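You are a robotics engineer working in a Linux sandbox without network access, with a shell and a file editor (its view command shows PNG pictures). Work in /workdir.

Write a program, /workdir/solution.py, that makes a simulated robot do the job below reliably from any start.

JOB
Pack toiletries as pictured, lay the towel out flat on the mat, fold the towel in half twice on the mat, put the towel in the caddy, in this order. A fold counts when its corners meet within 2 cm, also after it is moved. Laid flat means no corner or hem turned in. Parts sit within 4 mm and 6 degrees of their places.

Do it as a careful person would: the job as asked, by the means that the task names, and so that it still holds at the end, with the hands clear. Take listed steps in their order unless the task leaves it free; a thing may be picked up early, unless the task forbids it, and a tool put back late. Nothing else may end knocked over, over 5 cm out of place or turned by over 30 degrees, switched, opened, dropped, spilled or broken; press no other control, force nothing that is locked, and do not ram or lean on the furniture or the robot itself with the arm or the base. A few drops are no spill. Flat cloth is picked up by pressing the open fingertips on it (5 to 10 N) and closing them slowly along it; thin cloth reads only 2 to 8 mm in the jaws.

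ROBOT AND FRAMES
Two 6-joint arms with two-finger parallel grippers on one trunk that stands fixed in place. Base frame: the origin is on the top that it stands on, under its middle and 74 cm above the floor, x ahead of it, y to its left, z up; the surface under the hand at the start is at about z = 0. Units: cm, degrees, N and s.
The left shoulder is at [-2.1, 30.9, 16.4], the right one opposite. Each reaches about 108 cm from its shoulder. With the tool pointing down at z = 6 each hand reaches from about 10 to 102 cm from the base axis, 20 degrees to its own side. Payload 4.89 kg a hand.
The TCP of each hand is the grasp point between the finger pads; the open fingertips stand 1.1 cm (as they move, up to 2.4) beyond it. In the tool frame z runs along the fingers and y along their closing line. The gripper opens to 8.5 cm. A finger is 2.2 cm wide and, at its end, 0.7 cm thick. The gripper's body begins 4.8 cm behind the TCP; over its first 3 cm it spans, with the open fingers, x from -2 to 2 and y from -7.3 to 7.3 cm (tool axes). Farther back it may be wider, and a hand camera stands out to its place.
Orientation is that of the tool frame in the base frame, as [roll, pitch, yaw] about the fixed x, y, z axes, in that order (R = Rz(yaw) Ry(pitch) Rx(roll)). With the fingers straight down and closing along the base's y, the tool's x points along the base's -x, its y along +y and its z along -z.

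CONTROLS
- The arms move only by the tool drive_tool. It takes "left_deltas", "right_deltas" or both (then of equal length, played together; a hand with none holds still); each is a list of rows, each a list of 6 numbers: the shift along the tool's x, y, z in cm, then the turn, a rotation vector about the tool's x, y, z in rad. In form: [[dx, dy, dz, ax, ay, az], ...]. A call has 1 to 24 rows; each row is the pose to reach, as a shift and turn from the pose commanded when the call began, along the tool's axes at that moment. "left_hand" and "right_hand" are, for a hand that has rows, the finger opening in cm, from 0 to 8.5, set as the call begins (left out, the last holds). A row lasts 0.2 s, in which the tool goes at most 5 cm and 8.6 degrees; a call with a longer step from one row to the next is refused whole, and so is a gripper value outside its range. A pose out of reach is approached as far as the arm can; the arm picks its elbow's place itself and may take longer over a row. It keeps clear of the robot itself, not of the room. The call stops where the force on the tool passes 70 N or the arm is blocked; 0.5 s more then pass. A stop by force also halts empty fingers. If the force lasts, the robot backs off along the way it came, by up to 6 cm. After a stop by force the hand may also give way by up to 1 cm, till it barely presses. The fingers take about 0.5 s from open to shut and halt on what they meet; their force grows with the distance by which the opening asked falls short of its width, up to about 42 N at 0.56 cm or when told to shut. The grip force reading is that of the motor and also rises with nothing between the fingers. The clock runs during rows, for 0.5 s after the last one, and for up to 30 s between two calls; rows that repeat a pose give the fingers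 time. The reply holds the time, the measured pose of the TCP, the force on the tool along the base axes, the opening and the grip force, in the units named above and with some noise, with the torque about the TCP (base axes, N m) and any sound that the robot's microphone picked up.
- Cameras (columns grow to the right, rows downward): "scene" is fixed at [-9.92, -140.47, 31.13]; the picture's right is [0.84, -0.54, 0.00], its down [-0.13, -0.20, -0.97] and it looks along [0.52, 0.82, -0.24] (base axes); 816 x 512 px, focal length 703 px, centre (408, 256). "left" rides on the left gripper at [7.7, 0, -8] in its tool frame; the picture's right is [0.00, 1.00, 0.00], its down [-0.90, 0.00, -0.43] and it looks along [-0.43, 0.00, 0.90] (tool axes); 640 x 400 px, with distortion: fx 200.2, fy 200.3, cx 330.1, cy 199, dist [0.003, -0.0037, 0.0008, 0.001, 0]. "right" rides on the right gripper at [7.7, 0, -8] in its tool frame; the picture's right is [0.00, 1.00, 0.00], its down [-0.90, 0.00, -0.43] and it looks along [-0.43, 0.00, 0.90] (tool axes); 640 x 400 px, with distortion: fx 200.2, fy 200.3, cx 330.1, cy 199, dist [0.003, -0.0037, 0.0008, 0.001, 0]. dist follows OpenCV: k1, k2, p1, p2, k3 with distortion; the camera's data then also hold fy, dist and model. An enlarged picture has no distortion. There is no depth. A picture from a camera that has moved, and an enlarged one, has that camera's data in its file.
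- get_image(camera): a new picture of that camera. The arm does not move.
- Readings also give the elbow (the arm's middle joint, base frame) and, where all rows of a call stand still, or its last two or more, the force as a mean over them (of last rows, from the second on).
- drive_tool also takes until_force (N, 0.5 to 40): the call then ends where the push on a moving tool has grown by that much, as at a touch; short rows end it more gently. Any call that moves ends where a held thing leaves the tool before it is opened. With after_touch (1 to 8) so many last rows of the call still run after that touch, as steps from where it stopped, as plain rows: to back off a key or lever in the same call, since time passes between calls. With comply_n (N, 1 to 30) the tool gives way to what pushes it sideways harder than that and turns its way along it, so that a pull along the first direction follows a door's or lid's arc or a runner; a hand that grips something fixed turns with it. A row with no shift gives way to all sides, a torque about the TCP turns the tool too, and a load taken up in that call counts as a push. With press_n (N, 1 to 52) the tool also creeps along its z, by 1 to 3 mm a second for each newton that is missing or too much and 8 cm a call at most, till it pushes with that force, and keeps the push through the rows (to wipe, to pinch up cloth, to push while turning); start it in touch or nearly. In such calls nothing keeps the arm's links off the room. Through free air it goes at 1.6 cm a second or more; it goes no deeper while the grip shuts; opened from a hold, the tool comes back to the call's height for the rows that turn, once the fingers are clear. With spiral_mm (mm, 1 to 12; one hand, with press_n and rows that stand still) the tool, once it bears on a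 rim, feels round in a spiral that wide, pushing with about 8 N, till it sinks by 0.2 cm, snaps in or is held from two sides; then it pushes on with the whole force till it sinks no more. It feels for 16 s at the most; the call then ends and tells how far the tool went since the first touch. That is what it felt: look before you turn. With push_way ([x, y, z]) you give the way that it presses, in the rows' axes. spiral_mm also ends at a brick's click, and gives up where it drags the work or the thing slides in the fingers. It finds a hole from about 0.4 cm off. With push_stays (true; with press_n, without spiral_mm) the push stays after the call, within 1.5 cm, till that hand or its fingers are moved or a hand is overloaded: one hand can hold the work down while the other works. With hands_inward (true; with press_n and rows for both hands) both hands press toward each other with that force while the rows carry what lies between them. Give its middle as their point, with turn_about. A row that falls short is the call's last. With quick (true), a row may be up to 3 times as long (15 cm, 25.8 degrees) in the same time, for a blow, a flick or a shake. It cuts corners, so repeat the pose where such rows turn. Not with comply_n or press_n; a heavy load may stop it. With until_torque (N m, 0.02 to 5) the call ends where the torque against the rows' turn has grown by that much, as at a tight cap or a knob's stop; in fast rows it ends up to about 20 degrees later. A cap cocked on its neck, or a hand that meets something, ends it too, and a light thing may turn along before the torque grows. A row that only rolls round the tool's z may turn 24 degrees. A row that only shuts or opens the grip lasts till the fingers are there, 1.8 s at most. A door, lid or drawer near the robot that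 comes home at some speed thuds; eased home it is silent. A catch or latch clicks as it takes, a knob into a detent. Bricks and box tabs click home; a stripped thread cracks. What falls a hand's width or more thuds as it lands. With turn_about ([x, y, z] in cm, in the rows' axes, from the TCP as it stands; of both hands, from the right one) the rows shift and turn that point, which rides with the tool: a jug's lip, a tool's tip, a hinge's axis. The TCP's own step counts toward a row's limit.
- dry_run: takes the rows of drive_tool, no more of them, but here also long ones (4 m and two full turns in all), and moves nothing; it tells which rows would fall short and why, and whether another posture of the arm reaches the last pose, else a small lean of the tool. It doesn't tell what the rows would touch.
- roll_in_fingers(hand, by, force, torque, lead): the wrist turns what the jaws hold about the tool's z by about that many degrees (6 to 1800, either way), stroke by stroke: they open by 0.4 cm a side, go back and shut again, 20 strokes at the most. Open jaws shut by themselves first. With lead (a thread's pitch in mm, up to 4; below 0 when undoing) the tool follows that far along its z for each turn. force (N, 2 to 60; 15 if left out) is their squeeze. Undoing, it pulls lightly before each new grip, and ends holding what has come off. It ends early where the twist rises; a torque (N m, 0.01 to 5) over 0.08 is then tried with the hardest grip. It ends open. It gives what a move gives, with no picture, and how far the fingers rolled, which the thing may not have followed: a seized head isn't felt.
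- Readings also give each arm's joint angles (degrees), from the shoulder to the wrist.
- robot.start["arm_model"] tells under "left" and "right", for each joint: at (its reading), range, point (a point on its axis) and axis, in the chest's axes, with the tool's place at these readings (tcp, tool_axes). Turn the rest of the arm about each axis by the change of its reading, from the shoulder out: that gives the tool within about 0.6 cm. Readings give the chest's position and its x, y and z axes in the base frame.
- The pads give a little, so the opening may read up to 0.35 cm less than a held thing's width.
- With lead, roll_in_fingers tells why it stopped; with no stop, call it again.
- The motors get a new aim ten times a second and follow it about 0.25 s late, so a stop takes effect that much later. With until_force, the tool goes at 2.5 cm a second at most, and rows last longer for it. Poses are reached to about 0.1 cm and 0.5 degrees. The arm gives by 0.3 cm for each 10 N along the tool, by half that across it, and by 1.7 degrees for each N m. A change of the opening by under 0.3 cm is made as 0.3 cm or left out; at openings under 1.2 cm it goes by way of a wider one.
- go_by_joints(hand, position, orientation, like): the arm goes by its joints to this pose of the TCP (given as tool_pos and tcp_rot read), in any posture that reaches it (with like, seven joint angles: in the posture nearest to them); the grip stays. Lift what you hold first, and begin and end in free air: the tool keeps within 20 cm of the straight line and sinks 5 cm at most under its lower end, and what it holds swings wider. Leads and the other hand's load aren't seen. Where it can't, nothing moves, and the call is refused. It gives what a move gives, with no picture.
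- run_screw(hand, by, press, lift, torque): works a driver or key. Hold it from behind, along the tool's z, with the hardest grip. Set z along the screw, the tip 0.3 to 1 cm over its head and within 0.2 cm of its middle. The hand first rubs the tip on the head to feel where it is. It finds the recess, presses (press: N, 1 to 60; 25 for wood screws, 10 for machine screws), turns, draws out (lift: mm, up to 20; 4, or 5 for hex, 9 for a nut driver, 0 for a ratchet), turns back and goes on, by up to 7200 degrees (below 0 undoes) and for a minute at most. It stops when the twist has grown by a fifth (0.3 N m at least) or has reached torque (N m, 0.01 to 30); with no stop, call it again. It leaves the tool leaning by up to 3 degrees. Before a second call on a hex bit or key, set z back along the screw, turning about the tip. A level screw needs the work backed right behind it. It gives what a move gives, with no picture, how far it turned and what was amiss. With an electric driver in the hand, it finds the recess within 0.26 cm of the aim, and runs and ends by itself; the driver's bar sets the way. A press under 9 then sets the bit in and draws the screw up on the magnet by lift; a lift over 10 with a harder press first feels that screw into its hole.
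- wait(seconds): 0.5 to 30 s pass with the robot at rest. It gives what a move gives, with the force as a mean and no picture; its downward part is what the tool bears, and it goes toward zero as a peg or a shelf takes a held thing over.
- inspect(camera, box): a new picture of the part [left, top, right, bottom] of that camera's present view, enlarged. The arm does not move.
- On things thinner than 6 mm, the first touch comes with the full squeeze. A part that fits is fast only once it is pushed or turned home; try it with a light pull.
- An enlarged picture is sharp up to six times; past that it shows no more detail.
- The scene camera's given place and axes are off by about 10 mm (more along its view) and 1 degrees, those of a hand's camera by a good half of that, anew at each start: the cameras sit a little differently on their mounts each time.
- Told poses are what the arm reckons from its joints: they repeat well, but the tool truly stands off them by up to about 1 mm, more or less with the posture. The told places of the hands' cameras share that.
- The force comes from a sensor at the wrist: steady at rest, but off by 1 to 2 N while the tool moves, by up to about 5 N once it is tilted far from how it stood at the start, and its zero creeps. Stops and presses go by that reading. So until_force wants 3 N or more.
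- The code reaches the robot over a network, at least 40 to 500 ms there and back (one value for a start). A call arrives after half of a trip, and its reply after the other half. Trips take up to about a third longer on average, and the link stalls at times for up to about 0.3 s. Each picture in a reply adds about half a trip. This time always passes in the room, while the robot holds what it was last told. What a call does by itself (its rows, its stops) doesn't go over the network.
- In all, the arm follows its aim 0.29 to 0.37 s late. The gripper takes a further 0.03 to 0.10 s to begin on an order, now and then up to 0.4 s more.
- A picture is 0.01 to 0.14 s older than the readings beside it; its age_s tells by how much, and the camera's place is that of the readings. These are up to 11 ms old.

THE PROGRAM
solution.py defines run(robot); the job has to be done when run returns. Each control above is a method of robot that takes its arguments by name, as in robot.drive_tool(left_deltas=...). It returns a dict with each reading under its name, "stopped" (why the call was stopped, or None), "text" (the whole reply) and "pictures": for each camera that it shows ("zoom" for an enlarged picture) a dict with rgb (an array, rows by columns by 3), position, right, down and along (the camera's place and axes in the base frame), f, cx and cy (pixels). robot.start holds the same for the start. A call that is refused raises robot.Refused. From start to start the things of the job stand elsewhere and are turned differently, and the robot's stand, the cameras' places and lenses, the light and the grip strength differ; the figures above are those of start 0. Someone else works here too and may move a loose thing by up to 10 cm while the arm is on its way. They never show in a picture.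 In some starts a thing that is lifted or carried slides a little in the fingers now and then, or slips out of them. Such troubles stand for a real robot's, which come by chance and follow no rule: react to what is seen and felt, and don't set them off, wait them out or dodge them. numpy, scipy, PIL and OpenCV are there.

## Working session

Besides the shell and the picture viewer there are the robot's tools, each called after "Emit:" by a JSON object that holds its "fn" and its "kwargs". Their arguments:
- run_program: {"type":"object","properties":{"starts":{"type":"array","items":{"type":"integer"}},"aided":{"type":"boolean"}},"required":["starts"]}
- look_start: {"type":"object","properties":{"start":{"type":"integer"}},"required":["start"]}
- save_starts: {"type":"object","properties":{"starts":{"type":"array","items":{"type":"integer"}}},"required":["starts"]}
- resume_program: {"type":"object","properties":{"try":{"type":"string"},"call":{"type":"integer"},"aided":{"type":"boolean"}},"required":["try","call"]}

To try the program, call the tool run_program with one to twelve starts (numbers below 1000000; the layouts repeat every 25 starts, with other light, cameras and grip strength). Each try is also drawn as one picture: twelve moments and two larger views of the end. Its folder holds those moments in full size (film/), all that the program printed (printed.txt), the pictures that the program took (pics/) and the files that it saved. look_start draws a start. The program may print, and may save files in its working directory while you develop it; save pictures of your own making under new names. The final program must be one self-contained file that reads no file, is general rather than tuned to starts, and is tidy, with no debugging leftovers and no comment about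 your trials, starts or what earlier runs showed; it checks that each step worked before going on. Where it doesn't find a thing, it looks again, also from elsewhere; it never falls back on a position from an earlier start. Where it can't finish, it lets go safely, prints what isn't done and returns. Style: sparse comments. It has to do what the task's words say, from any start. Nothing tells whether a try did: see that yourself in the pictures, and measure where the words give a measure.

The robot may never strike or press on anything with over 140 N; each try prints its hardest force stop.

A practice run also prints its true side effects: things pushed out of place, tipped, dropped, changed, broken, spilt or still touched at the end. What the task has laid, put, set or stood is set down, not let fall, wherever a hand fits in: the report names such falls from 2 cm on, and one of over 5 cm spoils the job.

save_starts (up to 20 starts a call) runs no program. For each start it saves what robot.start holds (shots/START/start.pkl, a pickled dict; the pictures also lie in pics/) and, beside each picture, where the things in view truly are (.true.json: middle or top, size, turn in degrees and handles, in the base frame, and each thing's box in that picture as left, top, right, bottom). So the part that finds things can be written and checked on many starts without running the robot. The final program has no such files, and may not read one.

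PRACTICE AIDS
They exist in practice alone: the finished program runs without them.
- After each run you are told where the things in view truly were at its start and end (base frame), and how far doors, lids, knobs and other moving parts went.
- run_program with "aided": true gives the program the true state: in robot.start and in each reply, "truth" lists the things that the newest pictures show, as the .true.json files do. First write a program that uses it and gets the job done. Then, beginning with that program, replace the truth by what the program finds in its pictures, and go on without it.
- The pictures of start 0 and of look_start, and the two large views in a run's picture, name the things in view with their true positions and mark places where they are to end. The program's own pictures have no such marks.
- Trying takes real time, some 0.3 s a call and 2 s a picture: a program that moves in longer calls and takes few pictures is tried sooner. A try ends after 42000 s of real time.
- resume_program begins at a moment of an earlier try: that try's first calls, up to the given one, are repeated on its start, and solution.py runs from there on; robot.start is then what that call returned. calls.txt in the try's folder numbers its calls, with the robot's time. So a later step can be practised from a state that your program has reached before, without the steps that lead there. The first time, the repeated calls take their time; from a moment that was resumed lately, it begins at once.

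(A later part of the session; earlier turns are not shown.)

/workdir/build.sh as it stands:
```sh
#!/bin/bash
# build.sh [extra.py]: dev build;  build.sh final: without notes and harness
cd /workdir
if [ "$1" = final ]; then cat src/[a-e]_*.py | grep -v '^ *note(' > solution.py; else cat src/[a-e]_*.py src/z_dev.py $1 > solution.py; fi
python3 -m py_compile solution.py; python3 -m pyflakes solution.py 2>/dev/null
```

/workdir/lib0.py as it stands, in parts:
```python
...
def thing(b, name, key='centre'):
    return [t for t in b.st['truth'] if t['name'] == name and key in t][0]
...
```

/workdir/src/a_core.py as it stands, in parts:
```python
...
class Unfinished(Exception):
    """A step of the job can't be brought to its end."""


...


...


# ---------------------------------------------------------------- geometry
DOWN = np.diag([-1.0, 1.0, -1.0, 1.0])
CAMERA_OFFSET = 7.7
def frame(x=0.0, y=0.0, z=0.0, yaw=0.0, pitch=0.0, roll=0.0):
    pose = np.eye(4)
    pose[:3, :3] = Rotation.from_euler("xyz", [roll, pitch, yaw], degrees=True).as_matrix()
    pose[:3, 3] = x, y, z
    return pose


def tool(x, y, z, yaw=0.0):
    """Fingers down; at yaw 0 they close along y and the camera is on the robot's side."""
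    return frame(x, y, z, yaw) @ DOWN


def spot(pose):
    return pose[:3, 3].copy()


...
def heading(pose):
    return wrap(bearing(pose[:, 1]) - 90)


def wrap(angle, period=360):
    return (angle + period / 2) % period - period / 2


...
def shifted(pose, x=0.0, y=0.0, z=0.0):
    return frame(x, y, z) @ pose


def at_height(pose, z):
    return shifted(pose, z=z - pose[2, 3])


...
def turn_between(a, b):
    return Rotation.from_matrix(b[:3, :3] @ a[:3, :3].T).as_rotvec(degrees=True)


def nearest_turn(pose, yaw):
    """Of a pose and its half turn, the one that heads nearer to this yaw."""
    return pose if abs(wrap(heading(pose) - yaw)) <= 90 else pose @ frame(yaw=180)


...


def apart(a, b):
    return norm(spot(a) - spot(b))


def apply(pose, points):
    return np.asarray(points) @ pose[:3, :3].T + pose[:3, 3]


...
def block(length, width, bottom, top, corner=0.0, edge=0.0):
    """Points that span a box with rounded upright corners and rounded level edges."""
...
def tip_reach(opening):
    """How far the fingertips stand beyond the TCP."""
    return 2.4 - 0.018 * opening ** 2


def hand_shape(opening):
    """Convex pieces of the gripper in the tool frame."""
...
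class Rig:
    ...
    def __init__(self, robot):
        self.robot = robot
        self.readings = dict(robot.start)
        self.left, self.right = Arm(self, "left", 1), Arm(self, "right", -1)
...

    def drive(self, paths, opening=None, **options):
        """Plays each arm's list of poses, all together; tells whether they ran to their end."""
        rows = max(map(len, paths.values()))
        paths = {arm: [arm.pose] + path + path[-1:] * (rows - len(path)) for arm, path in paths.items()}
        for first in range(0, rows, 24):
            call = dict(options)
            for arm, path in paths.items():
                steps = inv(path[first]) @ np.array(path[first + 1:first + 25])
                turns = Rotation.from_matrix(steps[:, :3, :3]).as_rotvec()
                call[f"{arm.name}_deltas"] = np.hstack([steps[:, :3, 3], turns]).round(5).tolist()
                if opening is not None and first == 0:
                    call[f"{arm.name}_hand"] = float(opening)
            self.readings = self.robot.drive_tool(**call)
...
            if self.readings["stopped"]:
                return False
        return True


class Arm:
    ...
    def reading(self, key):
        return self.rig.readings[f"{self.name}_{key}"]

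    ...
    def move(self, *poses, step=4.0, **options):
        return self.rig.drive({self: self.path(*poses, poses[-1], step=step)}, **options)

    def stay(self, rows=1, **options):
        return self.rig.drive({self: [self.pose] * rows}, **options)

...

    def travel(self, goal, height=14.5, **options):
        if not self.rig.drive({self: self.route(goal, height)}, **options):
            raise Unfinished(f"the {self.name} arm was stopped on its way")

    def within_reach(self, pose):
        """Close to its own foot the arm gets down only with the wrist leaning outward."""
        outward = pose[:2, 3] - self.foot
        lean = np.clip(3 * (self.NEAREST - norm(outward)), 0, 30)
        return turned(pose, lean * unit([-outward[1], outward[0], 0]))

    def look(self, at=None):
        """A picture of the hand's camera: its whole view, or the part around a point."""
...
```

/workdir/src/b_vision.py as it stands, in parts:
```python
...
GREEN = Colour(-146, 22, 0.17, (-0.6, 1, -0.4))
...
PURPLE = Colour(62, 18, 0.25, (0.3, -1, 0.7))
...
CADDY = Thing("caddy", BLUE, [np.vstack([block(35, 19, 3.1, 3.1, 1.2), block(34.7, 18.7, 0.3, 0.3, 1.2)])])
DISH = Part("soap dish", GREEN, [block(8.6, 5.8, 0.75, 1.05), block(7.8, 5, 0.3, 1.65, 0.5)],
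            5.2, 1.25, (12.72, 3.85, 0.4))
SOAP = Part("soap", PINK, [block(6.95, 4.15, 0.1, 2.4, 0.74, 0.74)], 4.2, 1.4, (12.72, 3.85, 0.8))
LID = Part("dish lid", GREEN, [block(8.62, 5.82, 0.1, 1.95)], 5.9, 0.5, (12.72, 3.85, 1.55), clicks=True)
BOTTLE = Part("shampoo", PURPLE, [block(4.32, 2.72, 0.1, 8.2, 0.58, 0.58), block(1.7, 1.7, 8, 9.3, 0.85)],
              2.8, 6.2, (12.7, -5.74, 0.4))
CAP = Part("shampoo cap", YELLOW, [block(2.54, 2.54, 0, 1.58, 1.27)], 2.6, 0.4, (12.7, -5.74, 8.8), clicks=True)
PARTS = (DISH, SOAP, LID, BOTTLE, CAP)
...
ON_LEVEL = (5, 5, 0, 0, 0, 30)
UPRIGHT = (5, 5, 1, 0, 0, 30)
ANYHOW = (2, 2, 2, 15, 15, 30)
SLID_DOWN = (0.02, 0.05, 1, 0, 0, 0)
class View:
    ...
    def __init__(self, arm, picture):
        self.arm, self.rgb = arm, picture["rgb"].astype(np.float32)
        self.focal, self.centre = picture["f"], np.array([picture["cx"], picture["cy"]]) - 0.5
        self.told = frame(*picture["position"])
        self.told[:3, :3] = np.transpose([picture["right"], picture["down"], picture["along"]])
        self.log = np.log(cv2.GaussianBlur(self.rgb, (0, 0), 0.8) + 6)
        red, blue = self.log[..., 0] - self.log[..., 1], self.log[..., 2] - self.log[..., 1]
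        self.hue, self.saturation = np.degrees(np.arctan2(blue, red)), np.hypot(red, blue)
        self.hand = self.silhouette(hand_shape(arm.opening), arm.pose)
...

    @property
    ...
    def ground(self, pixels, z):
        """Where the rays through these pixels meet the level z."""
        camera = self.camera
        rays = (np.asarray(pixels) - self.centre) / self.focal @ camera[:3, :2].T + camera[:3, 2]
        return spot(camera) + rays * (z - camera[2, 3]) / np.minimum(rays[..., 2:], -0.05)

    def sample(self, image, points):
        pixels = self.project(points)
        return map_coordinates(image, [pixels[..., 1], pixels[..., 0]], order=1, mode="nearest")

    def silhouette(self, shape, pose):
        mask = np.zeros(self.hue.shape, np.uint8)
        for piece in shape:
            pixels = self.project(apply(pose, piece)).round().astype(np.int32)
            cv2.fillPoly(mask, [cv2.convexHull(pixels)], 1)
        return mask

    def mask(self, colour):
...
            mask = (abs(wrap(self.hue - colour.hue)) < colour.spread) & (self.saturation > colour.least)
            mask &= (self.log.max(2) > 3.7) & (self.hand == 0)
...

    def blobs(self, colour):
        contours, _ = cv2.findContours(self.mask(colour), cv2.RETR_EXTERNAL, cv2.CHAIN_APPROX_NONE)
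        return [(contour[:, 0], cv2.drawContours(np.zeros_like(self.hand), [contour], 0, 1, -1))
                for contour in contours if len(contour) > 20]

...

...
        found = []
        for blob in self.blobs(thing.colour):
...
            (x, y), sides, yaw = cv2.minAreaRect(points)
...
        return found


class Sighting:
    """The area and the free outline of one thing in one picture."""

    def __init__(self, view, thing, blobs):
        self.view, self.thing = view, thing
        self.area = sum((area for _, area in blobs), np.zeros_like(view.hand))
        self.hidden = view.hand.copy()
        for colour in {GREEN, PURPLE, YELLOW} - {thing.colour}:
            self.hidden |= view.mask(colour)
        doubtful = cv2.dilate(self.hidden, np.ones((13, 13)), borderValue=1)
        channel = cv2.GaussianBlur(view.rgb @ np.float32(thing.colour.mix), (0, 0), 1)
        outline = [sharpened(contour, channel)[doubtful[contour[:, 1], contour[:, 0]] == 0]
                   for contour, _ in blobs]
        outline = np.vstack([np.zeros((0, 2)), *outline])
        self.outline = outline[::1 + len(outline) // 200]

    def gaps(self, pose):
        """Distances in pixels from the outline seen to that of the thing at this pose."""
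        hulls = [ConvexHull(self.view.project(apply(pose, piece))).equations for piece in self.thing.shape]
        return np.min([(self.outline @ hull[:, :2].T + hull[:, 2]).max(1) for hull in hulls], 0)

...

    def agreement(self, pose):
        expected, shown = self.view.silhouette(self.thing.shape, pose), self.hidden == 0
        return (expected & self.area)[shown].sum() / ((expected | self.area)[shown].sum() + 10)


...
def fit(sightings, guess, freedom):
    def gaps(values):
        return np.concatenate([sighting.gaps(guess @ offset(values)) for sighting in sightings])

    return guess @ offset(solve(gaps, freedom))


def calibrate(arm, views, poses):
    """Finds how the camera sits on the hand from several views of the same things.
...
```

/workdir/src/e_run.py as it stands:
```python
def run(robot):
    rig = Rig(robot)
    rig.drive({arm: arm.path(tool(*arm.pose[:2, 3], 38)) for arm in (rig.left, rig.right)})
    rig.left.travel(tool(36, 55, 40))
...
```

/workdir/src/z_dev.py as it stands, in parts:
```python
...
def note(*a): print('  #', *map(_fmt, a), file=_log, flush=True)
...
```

```bash
cd /workdir && python3 - <<'E'
import re
p='src/a_core.py'; s=open(p).read()
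s=s.replace('''    """A step of the job can't be brought to its end."""

''','''    """A step of the job can't be brought to its end."""


class Setback(Exception):
    """One attempt at a step went wrong; the step may be tried again."""


def expect(condition):
    if not condition:
        raise Setback

''')
s=s.replace('''def apart(a, b):''','''def nearest_turn(pose, yaw):
    """Of a pose and its half turn, the one that heads nearer to this yaw."""
    return pose if abs(wrap(heading(pose) - yaw)) <= 90 else pose @ frame(yaw=180)


def tilt(pose):
    return np.degrees(np.arccos(np.clip(pose[2, 2], -1, 1)))


def apart(a, b):''')
s=s.replace('''        self.left, self.right = Arm(self, "left", 1), Arm(self, "right", -1)
''','''        self.left, self.right = Arm(self, "left", 1), Arm(self, "right", -1)
        self.clicks = 0
''')
s=s.replace('''            if self.readings["stopped"]:
''','''            self.clicks += "snap" in str(self.readings.get("heard"))
            if self.readings["stopped"]:
''')
s=s.replace("def travel(self, goal, height=14.0,","def travel(self, goal, height=14.5,")
open(p,'w').write(s)

p='src/b_vision.py'; s=open(p).read()
s=s.replace("block(8.62, 5.82, 0.15, 2.05)","block(8.62, 5.82, 0.1, 1.95)").replace("block(2.54, 2.54, 0.3, 1.8, 1.27)","block(2.54, 2.54, 0, 1.58, 1.27)").replace("2.8, 5.8, (12.7","2.8, 6.2, (12.7")
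s=s.replace('''        self.hand = self.silhouette(hand_shape(arm.opening), arm.pose)
''','''        self.hand = self.silhouette(hand_shape(arm.opening), arm.pose)
        self.masks = {}
''')
s=s.replace('''        mask = (abs(wrap(self.hue - colour.hue)) < colour.spread) & (self.saturation > colour.least)
        mask &= (self.log.max(2) > 3.7) & (self.hand == 0)
        return cv2.morphologyEx(mask.astype(np.uint8), cv2.MORPH_OPEN, np.ones((3, 3)))
''','''        if colour not in self.masks:
            mask = (abs(wrap(self.hue - colour.hue)) < colour.spread) & (self.saturation > colour.least)
            mask &= (self.log.max(2) > 3.7) & (self.hand == 0)
            self.masks[colour] = cv2.morphologyEx(mask.astype(np.uint8), cv2.MORPH_OPEN, np.ones((3, 3)))
        return self.masks[colour]
''')
a=s.index('    def search(self'); b=s.index('class Sighting')
s=s[:a]+'''    def candidates(self, thing):
        """A rough pose and a sighting for each patch on the table that has the thing's colour and size."""
        found = []
        for blob in self.blobs(thing.colour):
            points = self.ground(blob[0], min(thing.size[2], 3))[:, :2].astype(np.float32)
            (x, y), sides, yaw = cv2.minAreaRect(points)
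            if 5 < x < 56 and 0.4 * thing.size.min() < min(sides) and \\
                    0.5 * thing.size[0] < max(sides) < 1.3 * norm(thing.size) + thing.size[2]:
                found.append((frame(x, y, 0, yaw + 90 * np.argmax(sides)), Sighting(self, thing, [blob])))
        return found


'''+s[b:]
s=s.replace('''    def agreement(self, pose):
''','''    def misfit(self, pose):
        return np.mean([*np.minimum(abs(self.gaps(pose)), 5), 5])

    def agreement(self, pose):
''')
open(p,'w').write(s)
E
cat > src/c_pack.py <<'E'
# ---------------------------------------------------------------- packing

def upper_frame(part, pose):
    """A frame in the part's middle, z along its most upright axis and y across a width that the
    jaws can take, and the part's size along that frame's axes."""
    up = np.argmax(abs(pose[2, :3]))
    across = next(axis for axis in (1, 0, 2) if axis != up and part.size[axis] < 7.5)
    y, z = pose[:3, across], pose[:3, up] * np.sign(pose[2, up])
    middle = pose @ frame(z=part.size[2] / 2)
    middle[:3, :3] = np.transpose([np.cross(y, z), y, z])
    return nearest_turn(middle, -45), part.size[[3 - up - across, across, up]]


def is_hollow(view, part, pose):
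    """Tells an open side, with its shaded inner walls, from a plain top."""
    middle, size = upper_frame(part, pose)
    steps = np.linspace(-1, 1, 24) * (0.32 if part is CAP else 0.43)
    grid = np.stack(np.meshgrid(steps, steps, [0.5]), -1)[:, :, 0] * size
    shade = view.sample(view.log[..., 1], apply(middle, grid))
    note("hollow", part.name, 100 * np.percentile(abs(shade - cv2.GaussianBlur(shade, (0, 0), 2)), 60))
    return np.percentile(abs(shade - cv2.GaussianBlur(shade, (0, 0), 2)), 60) > 0.025


def by_label(views, pose):
    """The bottle's pose, turned so that its label is on its -y side."""
    side, view = max(((apply(inv(pose), spot(view.camera))[1], view) for view in views), key=lambda s: abs(s[0]))
    face = [(x, 1.4 * np.sign(side), z) for x in (-1, 0, 1) for z in (3.2, 4, 4.8)]
    labelled = view.sample(view.mask(PURPLE), apply(pose, face)).mean() < 0.5
    return pose if labelled == (side < 0) else pose @ frame(yaw=180)


def posture(part, sightings, rough):
    """The pose that explains the sightings best: upright, else leaning or lying."""
    def misfit(pose):
        return np.mean([s.misfit(pose) + 3 * max(0, 0.9 - s.agreement(pose)) for s in sightings])

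    upright = min((fit(sightings, rough @ frame(z=0.4, yaw=yaw), UPRIGHT) for yaw in (0, 90)), key=misfit)
    note("upright", part.name, upright, misfit(upright))
    if misfit(upright) < 0.8:
        return upright
    guesses = [rough @ frame(0, 0, 2, yaw, *lean) @ frame(z=-part.size[2] / 2)
               for yaw in (0, 90, 180, 270) for lean in ((0, 0), (35, 0), (0, 35), (90, 0), (0, 90))]
    other = min((fit(sightings, guess, ANYHOW) for guess in guesses), key=misfit)
    note("other", other, tilt(other), misfit(other))
    return other if misfit(other) < 0.75 * misfit(upright) and tilt(other) > 4 else upright


class Packer:
    """Puts the five parts into the caddy with one hand, in the leaflet's order."""

    LOOK_HEIGHT = 14.5
    CARRY_HEIGHT = 4.6

    def __init__(self, arm):
        self.arm = arm
        self.caddy = None
        self.poses = {}
        self.handled = set()

    def run(self):
        self.find_caddy()
        for part in PARTS:
            for _ in range(10):
                try:
                    self.pack(part)
                    break
                except Setback:
                    note("SETBACK", traceback.format_exc().split('\n')[-7:-4])
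                    self.back_off()
            else:
                raise Unfinished(f"the {part.name} would not go into its place")

    def pack(self, part):
        sightings = self.find(part)
        if tilt(self.poses[part]) > 1:
            self.resettle(part)
            raise Setback
        self.place(part, self.pick(part, sightings))
        expect(self.is_seated(part, self.look_down_on(spot(self.seat(part)))))

    def back_off(self):
        if self.arm.opening > 1 and self.arm.reading("grip_force") > 8:
            self.put_down()
        self.arm.rise(max(1, self.LOOK_HEIGHT - self.arm.pose[2, 3]), step=2)

    def seat(self, part):
        return self.caddy @ frame(*part.seat, -90)

    # finding

    def find_caddy(self):
        """Finds the caddy, calibrates the hand's camera on it and notes where the parts stand."""
        arm = self.arm
        for y in (-45, -80, -15) * 2:
            arm.travel(tool(34, y, 40), 38)
            for guess, sighting in arm.look().candidates(CADDY):
                guess = fit([sighting], guess, ON_LEVEL)
                if sighting.agreement(guess) < 0.7:
                    continue
                x, y, _ = spot(guess)
                views = []
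                for pose in (tool(39, y + 12, 24), tool(40, y + 10, 22, -160), tool(x + 11, y, 14.5, -90)):
                    arm.travel(pose, 22)
                    views.append(arm.look(apply(pose, (8, 0, 20))))
                    guess = fit([views[-1].sighting(CADDY, guess)], guess, ON_LEVEL)
                found, gap = calibrate(arm, views, {CADDY: guess})
                note("calibrated", gap, found[CADDY])
                if gap < 0.6:
                    self.caddy = min((found[CADDY], found[CADDY] @ frame(yaw=180)), key=lambda pose: views[0].sample(
                        views[0].log[..., 2], apply(pose, [BOTTLE.seat]))[0])
                    for view in views[:2]:
                        self.notice(view, PARTS)
                    return
                arm.mount = np.eye(4)
        raise Unfinished("the caddy was not found")

    def follow_caddy(self, view):
        """Tells how far the caddy has moved since it was last seen."""
        before = self.caddy
        for _ in range(2):
            self.caddy = fit([view.sighting(CADDY, self.caddy)], self.caddy, ON_LEVEL)
        return norm(apply(before, DISH.seat) - apply(self.caddy, DISH.seat))

    def notice(self, view, parts):
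        """Keeps the places of those parts that the picture shows standing upright."""
        for part in parts:
            for rough, sighting in view.candidates(part):
                pose = max((fit([sighting], rough @ frame(z=0.4, yaw=yaw), ON_LEVEL) for yaw in (0, 90)),
                           key=sighting.agreement)
                if sighting.agreement(pose) > 0.75 and self.may_be(part, view, pose):
                    self.poses[part] = pose

    def may_be(self, part, view, pose):
        """The dish and its lid have one colour and size; once handled, either may have turned over."""
        if part.colour is not GREEN:
            return True
        if part not in self.handled:
            return is_hollow(view, part, pose) == (part is DISH)
        twin = self.poses.get(LID if part is DISH else DISH)
        return twin is None or apart(twin, pose) > 1 or is_hollow(view, part, pose) == (part is DISH)

    def look_down_on(self, point, aside=(0, 2)):
        x, y = np.clip(point[0] + aside[0], 31, 50), point[1] + aside[1] - CAMERA_OFFSET
        self.arm.travel(tool(x, y, self.LOOK_HEIGHT, -90))
        return self.arm.look(point)

    def whereabouts(self, part):
        """Where the part was last seen, then where its colour shows from elsewhere."""
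        if part in self.poses:
            yield self.poses[part]
        y = self.caddy[1, 3]
        for lookout in (tool(38, y + 6, 26, -90), tool(40, y + 18, 28), tool(39, y, 30), tool(39, y + 38, 30),
                        tool(34, y + 14, 30, -150)):
            self.arm.travel(lookout, opening=8.5)
            view = self.arm.look(apply(lookout, (8, 0, 20)))
            self.follow_caddy(view)
            yield from (rough for rough, _ in view.candidates(part))

    def find(self, part):
        """Measures the part's pose from two sides and returns the sightings."""
        for place in self.whereabouts(part):
            above = self.look_down_on(spot(place))
            for rough, first in sorted(above.candidates(part), key=lambda found: apart(found[0], place)):
                aside = self.look_down_on(spot(rough), (-7 if rough[0, 3] > 38 else 7, 9))
                for _, second in sorted(aside.candidates(part), key=lambda found: apart(found[0], rough))[:1]:
                    pose = posture(part, [first, second], rough)
                    if min(first.agreement(pose), second.agreement(pose)) < 0.6 or not self.may_be(part, above, pose):
                        continue
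                    if part is BOTTLE:
                        pose = by_label([above, aside], pose)
                    elif abs(tilt(pose) - 90) > 40:
                        right_side_up = part is SOAP or is_hollow(above, part, pose) == (part is DISH)
                        pose = pose if right_side_up == (tilt(pose) < 90) else pose @ frame(z=part.size[2], roll=180)
                    if PARTS.index(part) < PARTS.index(BOTTLE):
                        self.notice(aside, [BOTTLE])
                    self.poses[part] = pose
                    return [first, second]
        raise Unfinished(f"the {part.name} was not found")

    def is_seated(self, part, view):
        self.follow_caddy(view)
        seat = self.seat(part)
        seen = view.sighting(part, seat)
        pose = fit([seen], seat, ON_LEVEL)
        note("seated", part.name, spot(pose) - spot(seat), turn_between(seat, pose), seen.agreement(pose), seen.misfit(pose), self.caddy)
        return apart(pose, seat) < 0.4 and seen.agreement(pose) > 0.8 and \
            (part is CAP or norm(turn_between(seat, pose)) < 5)

    # handling

    def grasp(self, part):
        pose = nearest_turn(self.poses[part], -45)
        x, y, z = spot(pose)
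        tips = tool(x, y, z + part.grip_height, -90 if part is CAP else heading(pose))
        return self.arm.within_reach(tips) @ frame(z=-tip_reach(part.grip_width))

    def pick(self, part, sightings):
        """Takes hold of an upright part after a last close look; returns its pose in the tool frame."""
        arm = self.arm
        rise = part.size[2] - part.grip_height + 1.5
        hover = shifted(self.grasp(part), z=rise)
        arm.travel(at_height(hover, self.LOOK_HEIGHT), opening=part.grip_width + 1.6)
        expect(arm.move(hover, until_force=8))
        sightings = [*sightings, arm.look(spot(self.poses[part])).sighting(part, self.poses[part])]
        pose = fit(sightings, self.poses[part], UPRIGHT)
        note("close", pose, np.array([(s.misfit(pose), s.agreement(pose)) for s in sightings]))
        expect(apart(pose, self.poses[part]) < 0.5 and sightings[-1].agreement(pose) > 0.75)
        self.poses[part] = pose
        grasp = self.grasp(part)
        self.grip(part, part.grip_width, shifted(grasp, z=rise - 0.7), grasp)
        x, _, z = apply(inv(arm.pose), spot(pose))
        squared = nearest_turn(frame(*apply(arm.pose, (x, 0, z)), heading(arm.pose)),
                               heading(pose if part is BOTTLE else arm.pose))
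        return inv(arm.pose) @ squared

    def grip(self, part, width, *way):
        arm = self.arm
        self.handled.add(part)
        if not arm.move(*way, until_force=6) and apart(arm.pose, way[-1]) > 0.5:
            self.make_room(part)
            raise Setback
        arm.stay(2, opening=width - 0.7)
        if abs(arm.opening - width) > 0.5:
            arm.stay(opening=min(8.5, width + 2.5))
            raise Setback

    def make_room(self, part):
        """A finger has landed on something: slides the part away from that side by its top."""
        arm = self.arm
        arm.stay(4, press_n=6)
        moment, across = arm.reading("moment"), arm.pose[:2, 1]
        away = across * np.sign(across @ (moment[1], -moment[0]))
        note("blocked", moment, away)
        arm.rise(4, step=1)
        middle, size = upper_frame(part, self.poses[part])
        if size[2] < 5:
            top = arm.within_reach(tool(*apply(middle, (0, 0, size[2] / 2)), heading(arm.pose)))
            top = top @ frame(z=-tip_reach(0))
            arm.move(shifted(top, z=3), opening=0, until_force=6)
            arm.move(shifted(top, z=-2), step=0.4, until_force=4)
            arm.move(shifted(arm.pose, *2.5 * away), step=0.4, press_n=3)

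    def carry(self, held, goal, drop=0.0):
        """Carries what is held low over the table, on the robot's side of the standing bottle."""
        arm = self.arm
        stops = [at_height(pose, max(self.CARRY_HEIGHT + drop, z))
                 for pose, z in ((arm.pose @ held, (arm.pose @ held)[2, 3] + 2), (goal, 0))]
        if BOTTLE in self.poses and BOTTLE not in self.handled:
            lane = self.poses[BOTTLE][0, 3] - 9.5
            stops[1:1] = [shifted(pose, x=min(0, lane - pose[0, 3])) for pose in stops]
        stops[1:] = [arm.within_reach(pose) for pose in (*stops[1:], at_height(goal, max(goal[2, 3], stops[-1][2, 3])))]
        expect(arm.move(*(pose @ inv(held) for pose in stops), step=1.6))

    def put_down(self):
        arm = self.arm
        arm.move(at_height(arm.pose, 0), step=0.4, until_force=4)
        arm.stay(opening=min(8.5, arm.opening + 1.6))

    def resettle(self, part):
        """Lays a leaning or lying part in the empty towel bay; from there, turns it up by a quarter."""
        arm, pose = self.arm, self.poses[part]
        middle, size = upper_frame(part, pose)
        goal = self.caddy @ frame(0.5, 3, 0.4 + size[2] / 2, -90)
        wrong_way = part is BOTTLE and middle[:3, 0] @ pose[:3, 2] < -0.7
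        lean = 0
        if wrong_way:
            goal = goal @ frame(yaw=150)
        elif tilt(pose) > 60 and apart(middle, goal) < 2 and norm(turn_between(middle, goal)) < 20:
            goal, lean = self.caddy @ frame(0.5, -4, 0.4 + size[0] / 2, -90, -90), 55
        depth = min(size[2] / 2 - (1.1 if lean else 0.4), 2)
        grasp = middle @ DOWN @ frame(lean / 180, 0, depth, pitch=lean)
        grasp = (grasp if lean else arm.within_reach(grasp)) @ frame(z=-tip_reach(size[1]))
        note("resettle", part.name, middle, size, lean, wrong_way)
        arm.travel(at_height(grasp, self.LOOK_HEIGHT), opening=min(8.5, size[1] + 2.2))
        self.grip(part, size[1], shifted(grasp, z=3), grasp)
        held = inv(arm.pose) @ middle
        self.poses[part] = goal @ inv(middle) @ pose
        self.carry(held, goal, norm(size[::2]) / 2 - 3 if lean else size[2] / 2)
        self.put_down()
        arm.move(arm.pose @ frame(z=-5), step=1)

    def place(self, part, held):
        arm, clicks = self.arm, self.arm.rig.clicks
        above = max(self.CARRY_HEIGHT, part.seat[2] + 2.2) - part.seat[2]
        for _ in range(4):
            self.poses[part] = self.seat(part) @ frame(y=-10)
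            self.carry(held, shifted(self.poses[part], z=above))
            view = arm.look()
            if self.follow_caddy(view) < 1:
                break
        goal = self.seat(part) @ inv(self.slid(view, part, held))
        note("slid", spot(self.slid(view, part, held)) - spot(held), self.caddy)
        expect(arm.move(shifted(goal, z=above), step=1.6))
        arm.move(shifted(goal, z=-0.3), step=0.3, until_force=5)
        for way in ({}, {}, {"spiral_mm": 3}):
            expect(arm.reading("grip_force") > 8)
            arm.stay(6, press_n=12, **way)
            note("press", spot(arm.pose) - spot(goal))
            if arm.rig.clicks > clicks or arm.pose[2, 3] < goal[2, 3] + 0.3 or \
                    (arm.pose @ self.slid(arm.look(), part, held))[2, 3] < part.seat[2] + 0.25:
                break
        else:
            expect(arm.rise(2.5, step=0.5))
            expect(arm.move(arm.within_reach(shifted(self.poses[part], z=above)) @ inv(held), step=1.6))
            raise Setback
        self.poses[part] = self.seat(part)
        arm.stay(opening=part.grip_width + 0.8)
        arm.rise(part.size[2] - part.grip_height + 2.5, step=2)
        if part.clicks and arm.rig.clicks == clicks:
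            self.press_home(part)

    def slid(self, view, part, held):
        """The part's pose in the tool frame, as far as it has slid down between the fingers."""
        pose = self.arm.pose @ held
        sunk = pose[2, 3] - fit([view.sighting(part, pose)], pose, SLID_DOWN)[2, 3]
        return held @ frame(z=-sunk) if sunk > 0.25 else held

    def press_home(self, part):
        arm, clicks = self.arm, self.arm.rig.clicks
        top = self.seat(part) @ frame(z=part.size[2] + tip_reach(0)) @ DOWN
        arm.stay(opening=0)
        arm.move(shifted(top, z=0.8), shifted(top, z=-0.5), step=0.3, until_force=5)
        note("top", spot(arm.pose) - spot(top))
        expect(abs(arm.pose[2, 3] - top[2, 3] - 0.2) < 0.5)
        for force in (20, 35, 52, 52):
            arm.stay(4, press_n=force)
            note("push", spot(arm.pose) - spot(top))
            if arm.rig.clicks > clicks:
                break
        home = arm.rig.clicks > clicks or arm.pose[2, 3] < top[2, 3] + 0.15
        arm.rise(4, step=2)
        expect(home)


E
sed -i 's/Packer(rig).run()/Packer(rig.right).run()/' src/e_run.py; ./build.sh
```

```text
(no output)
```

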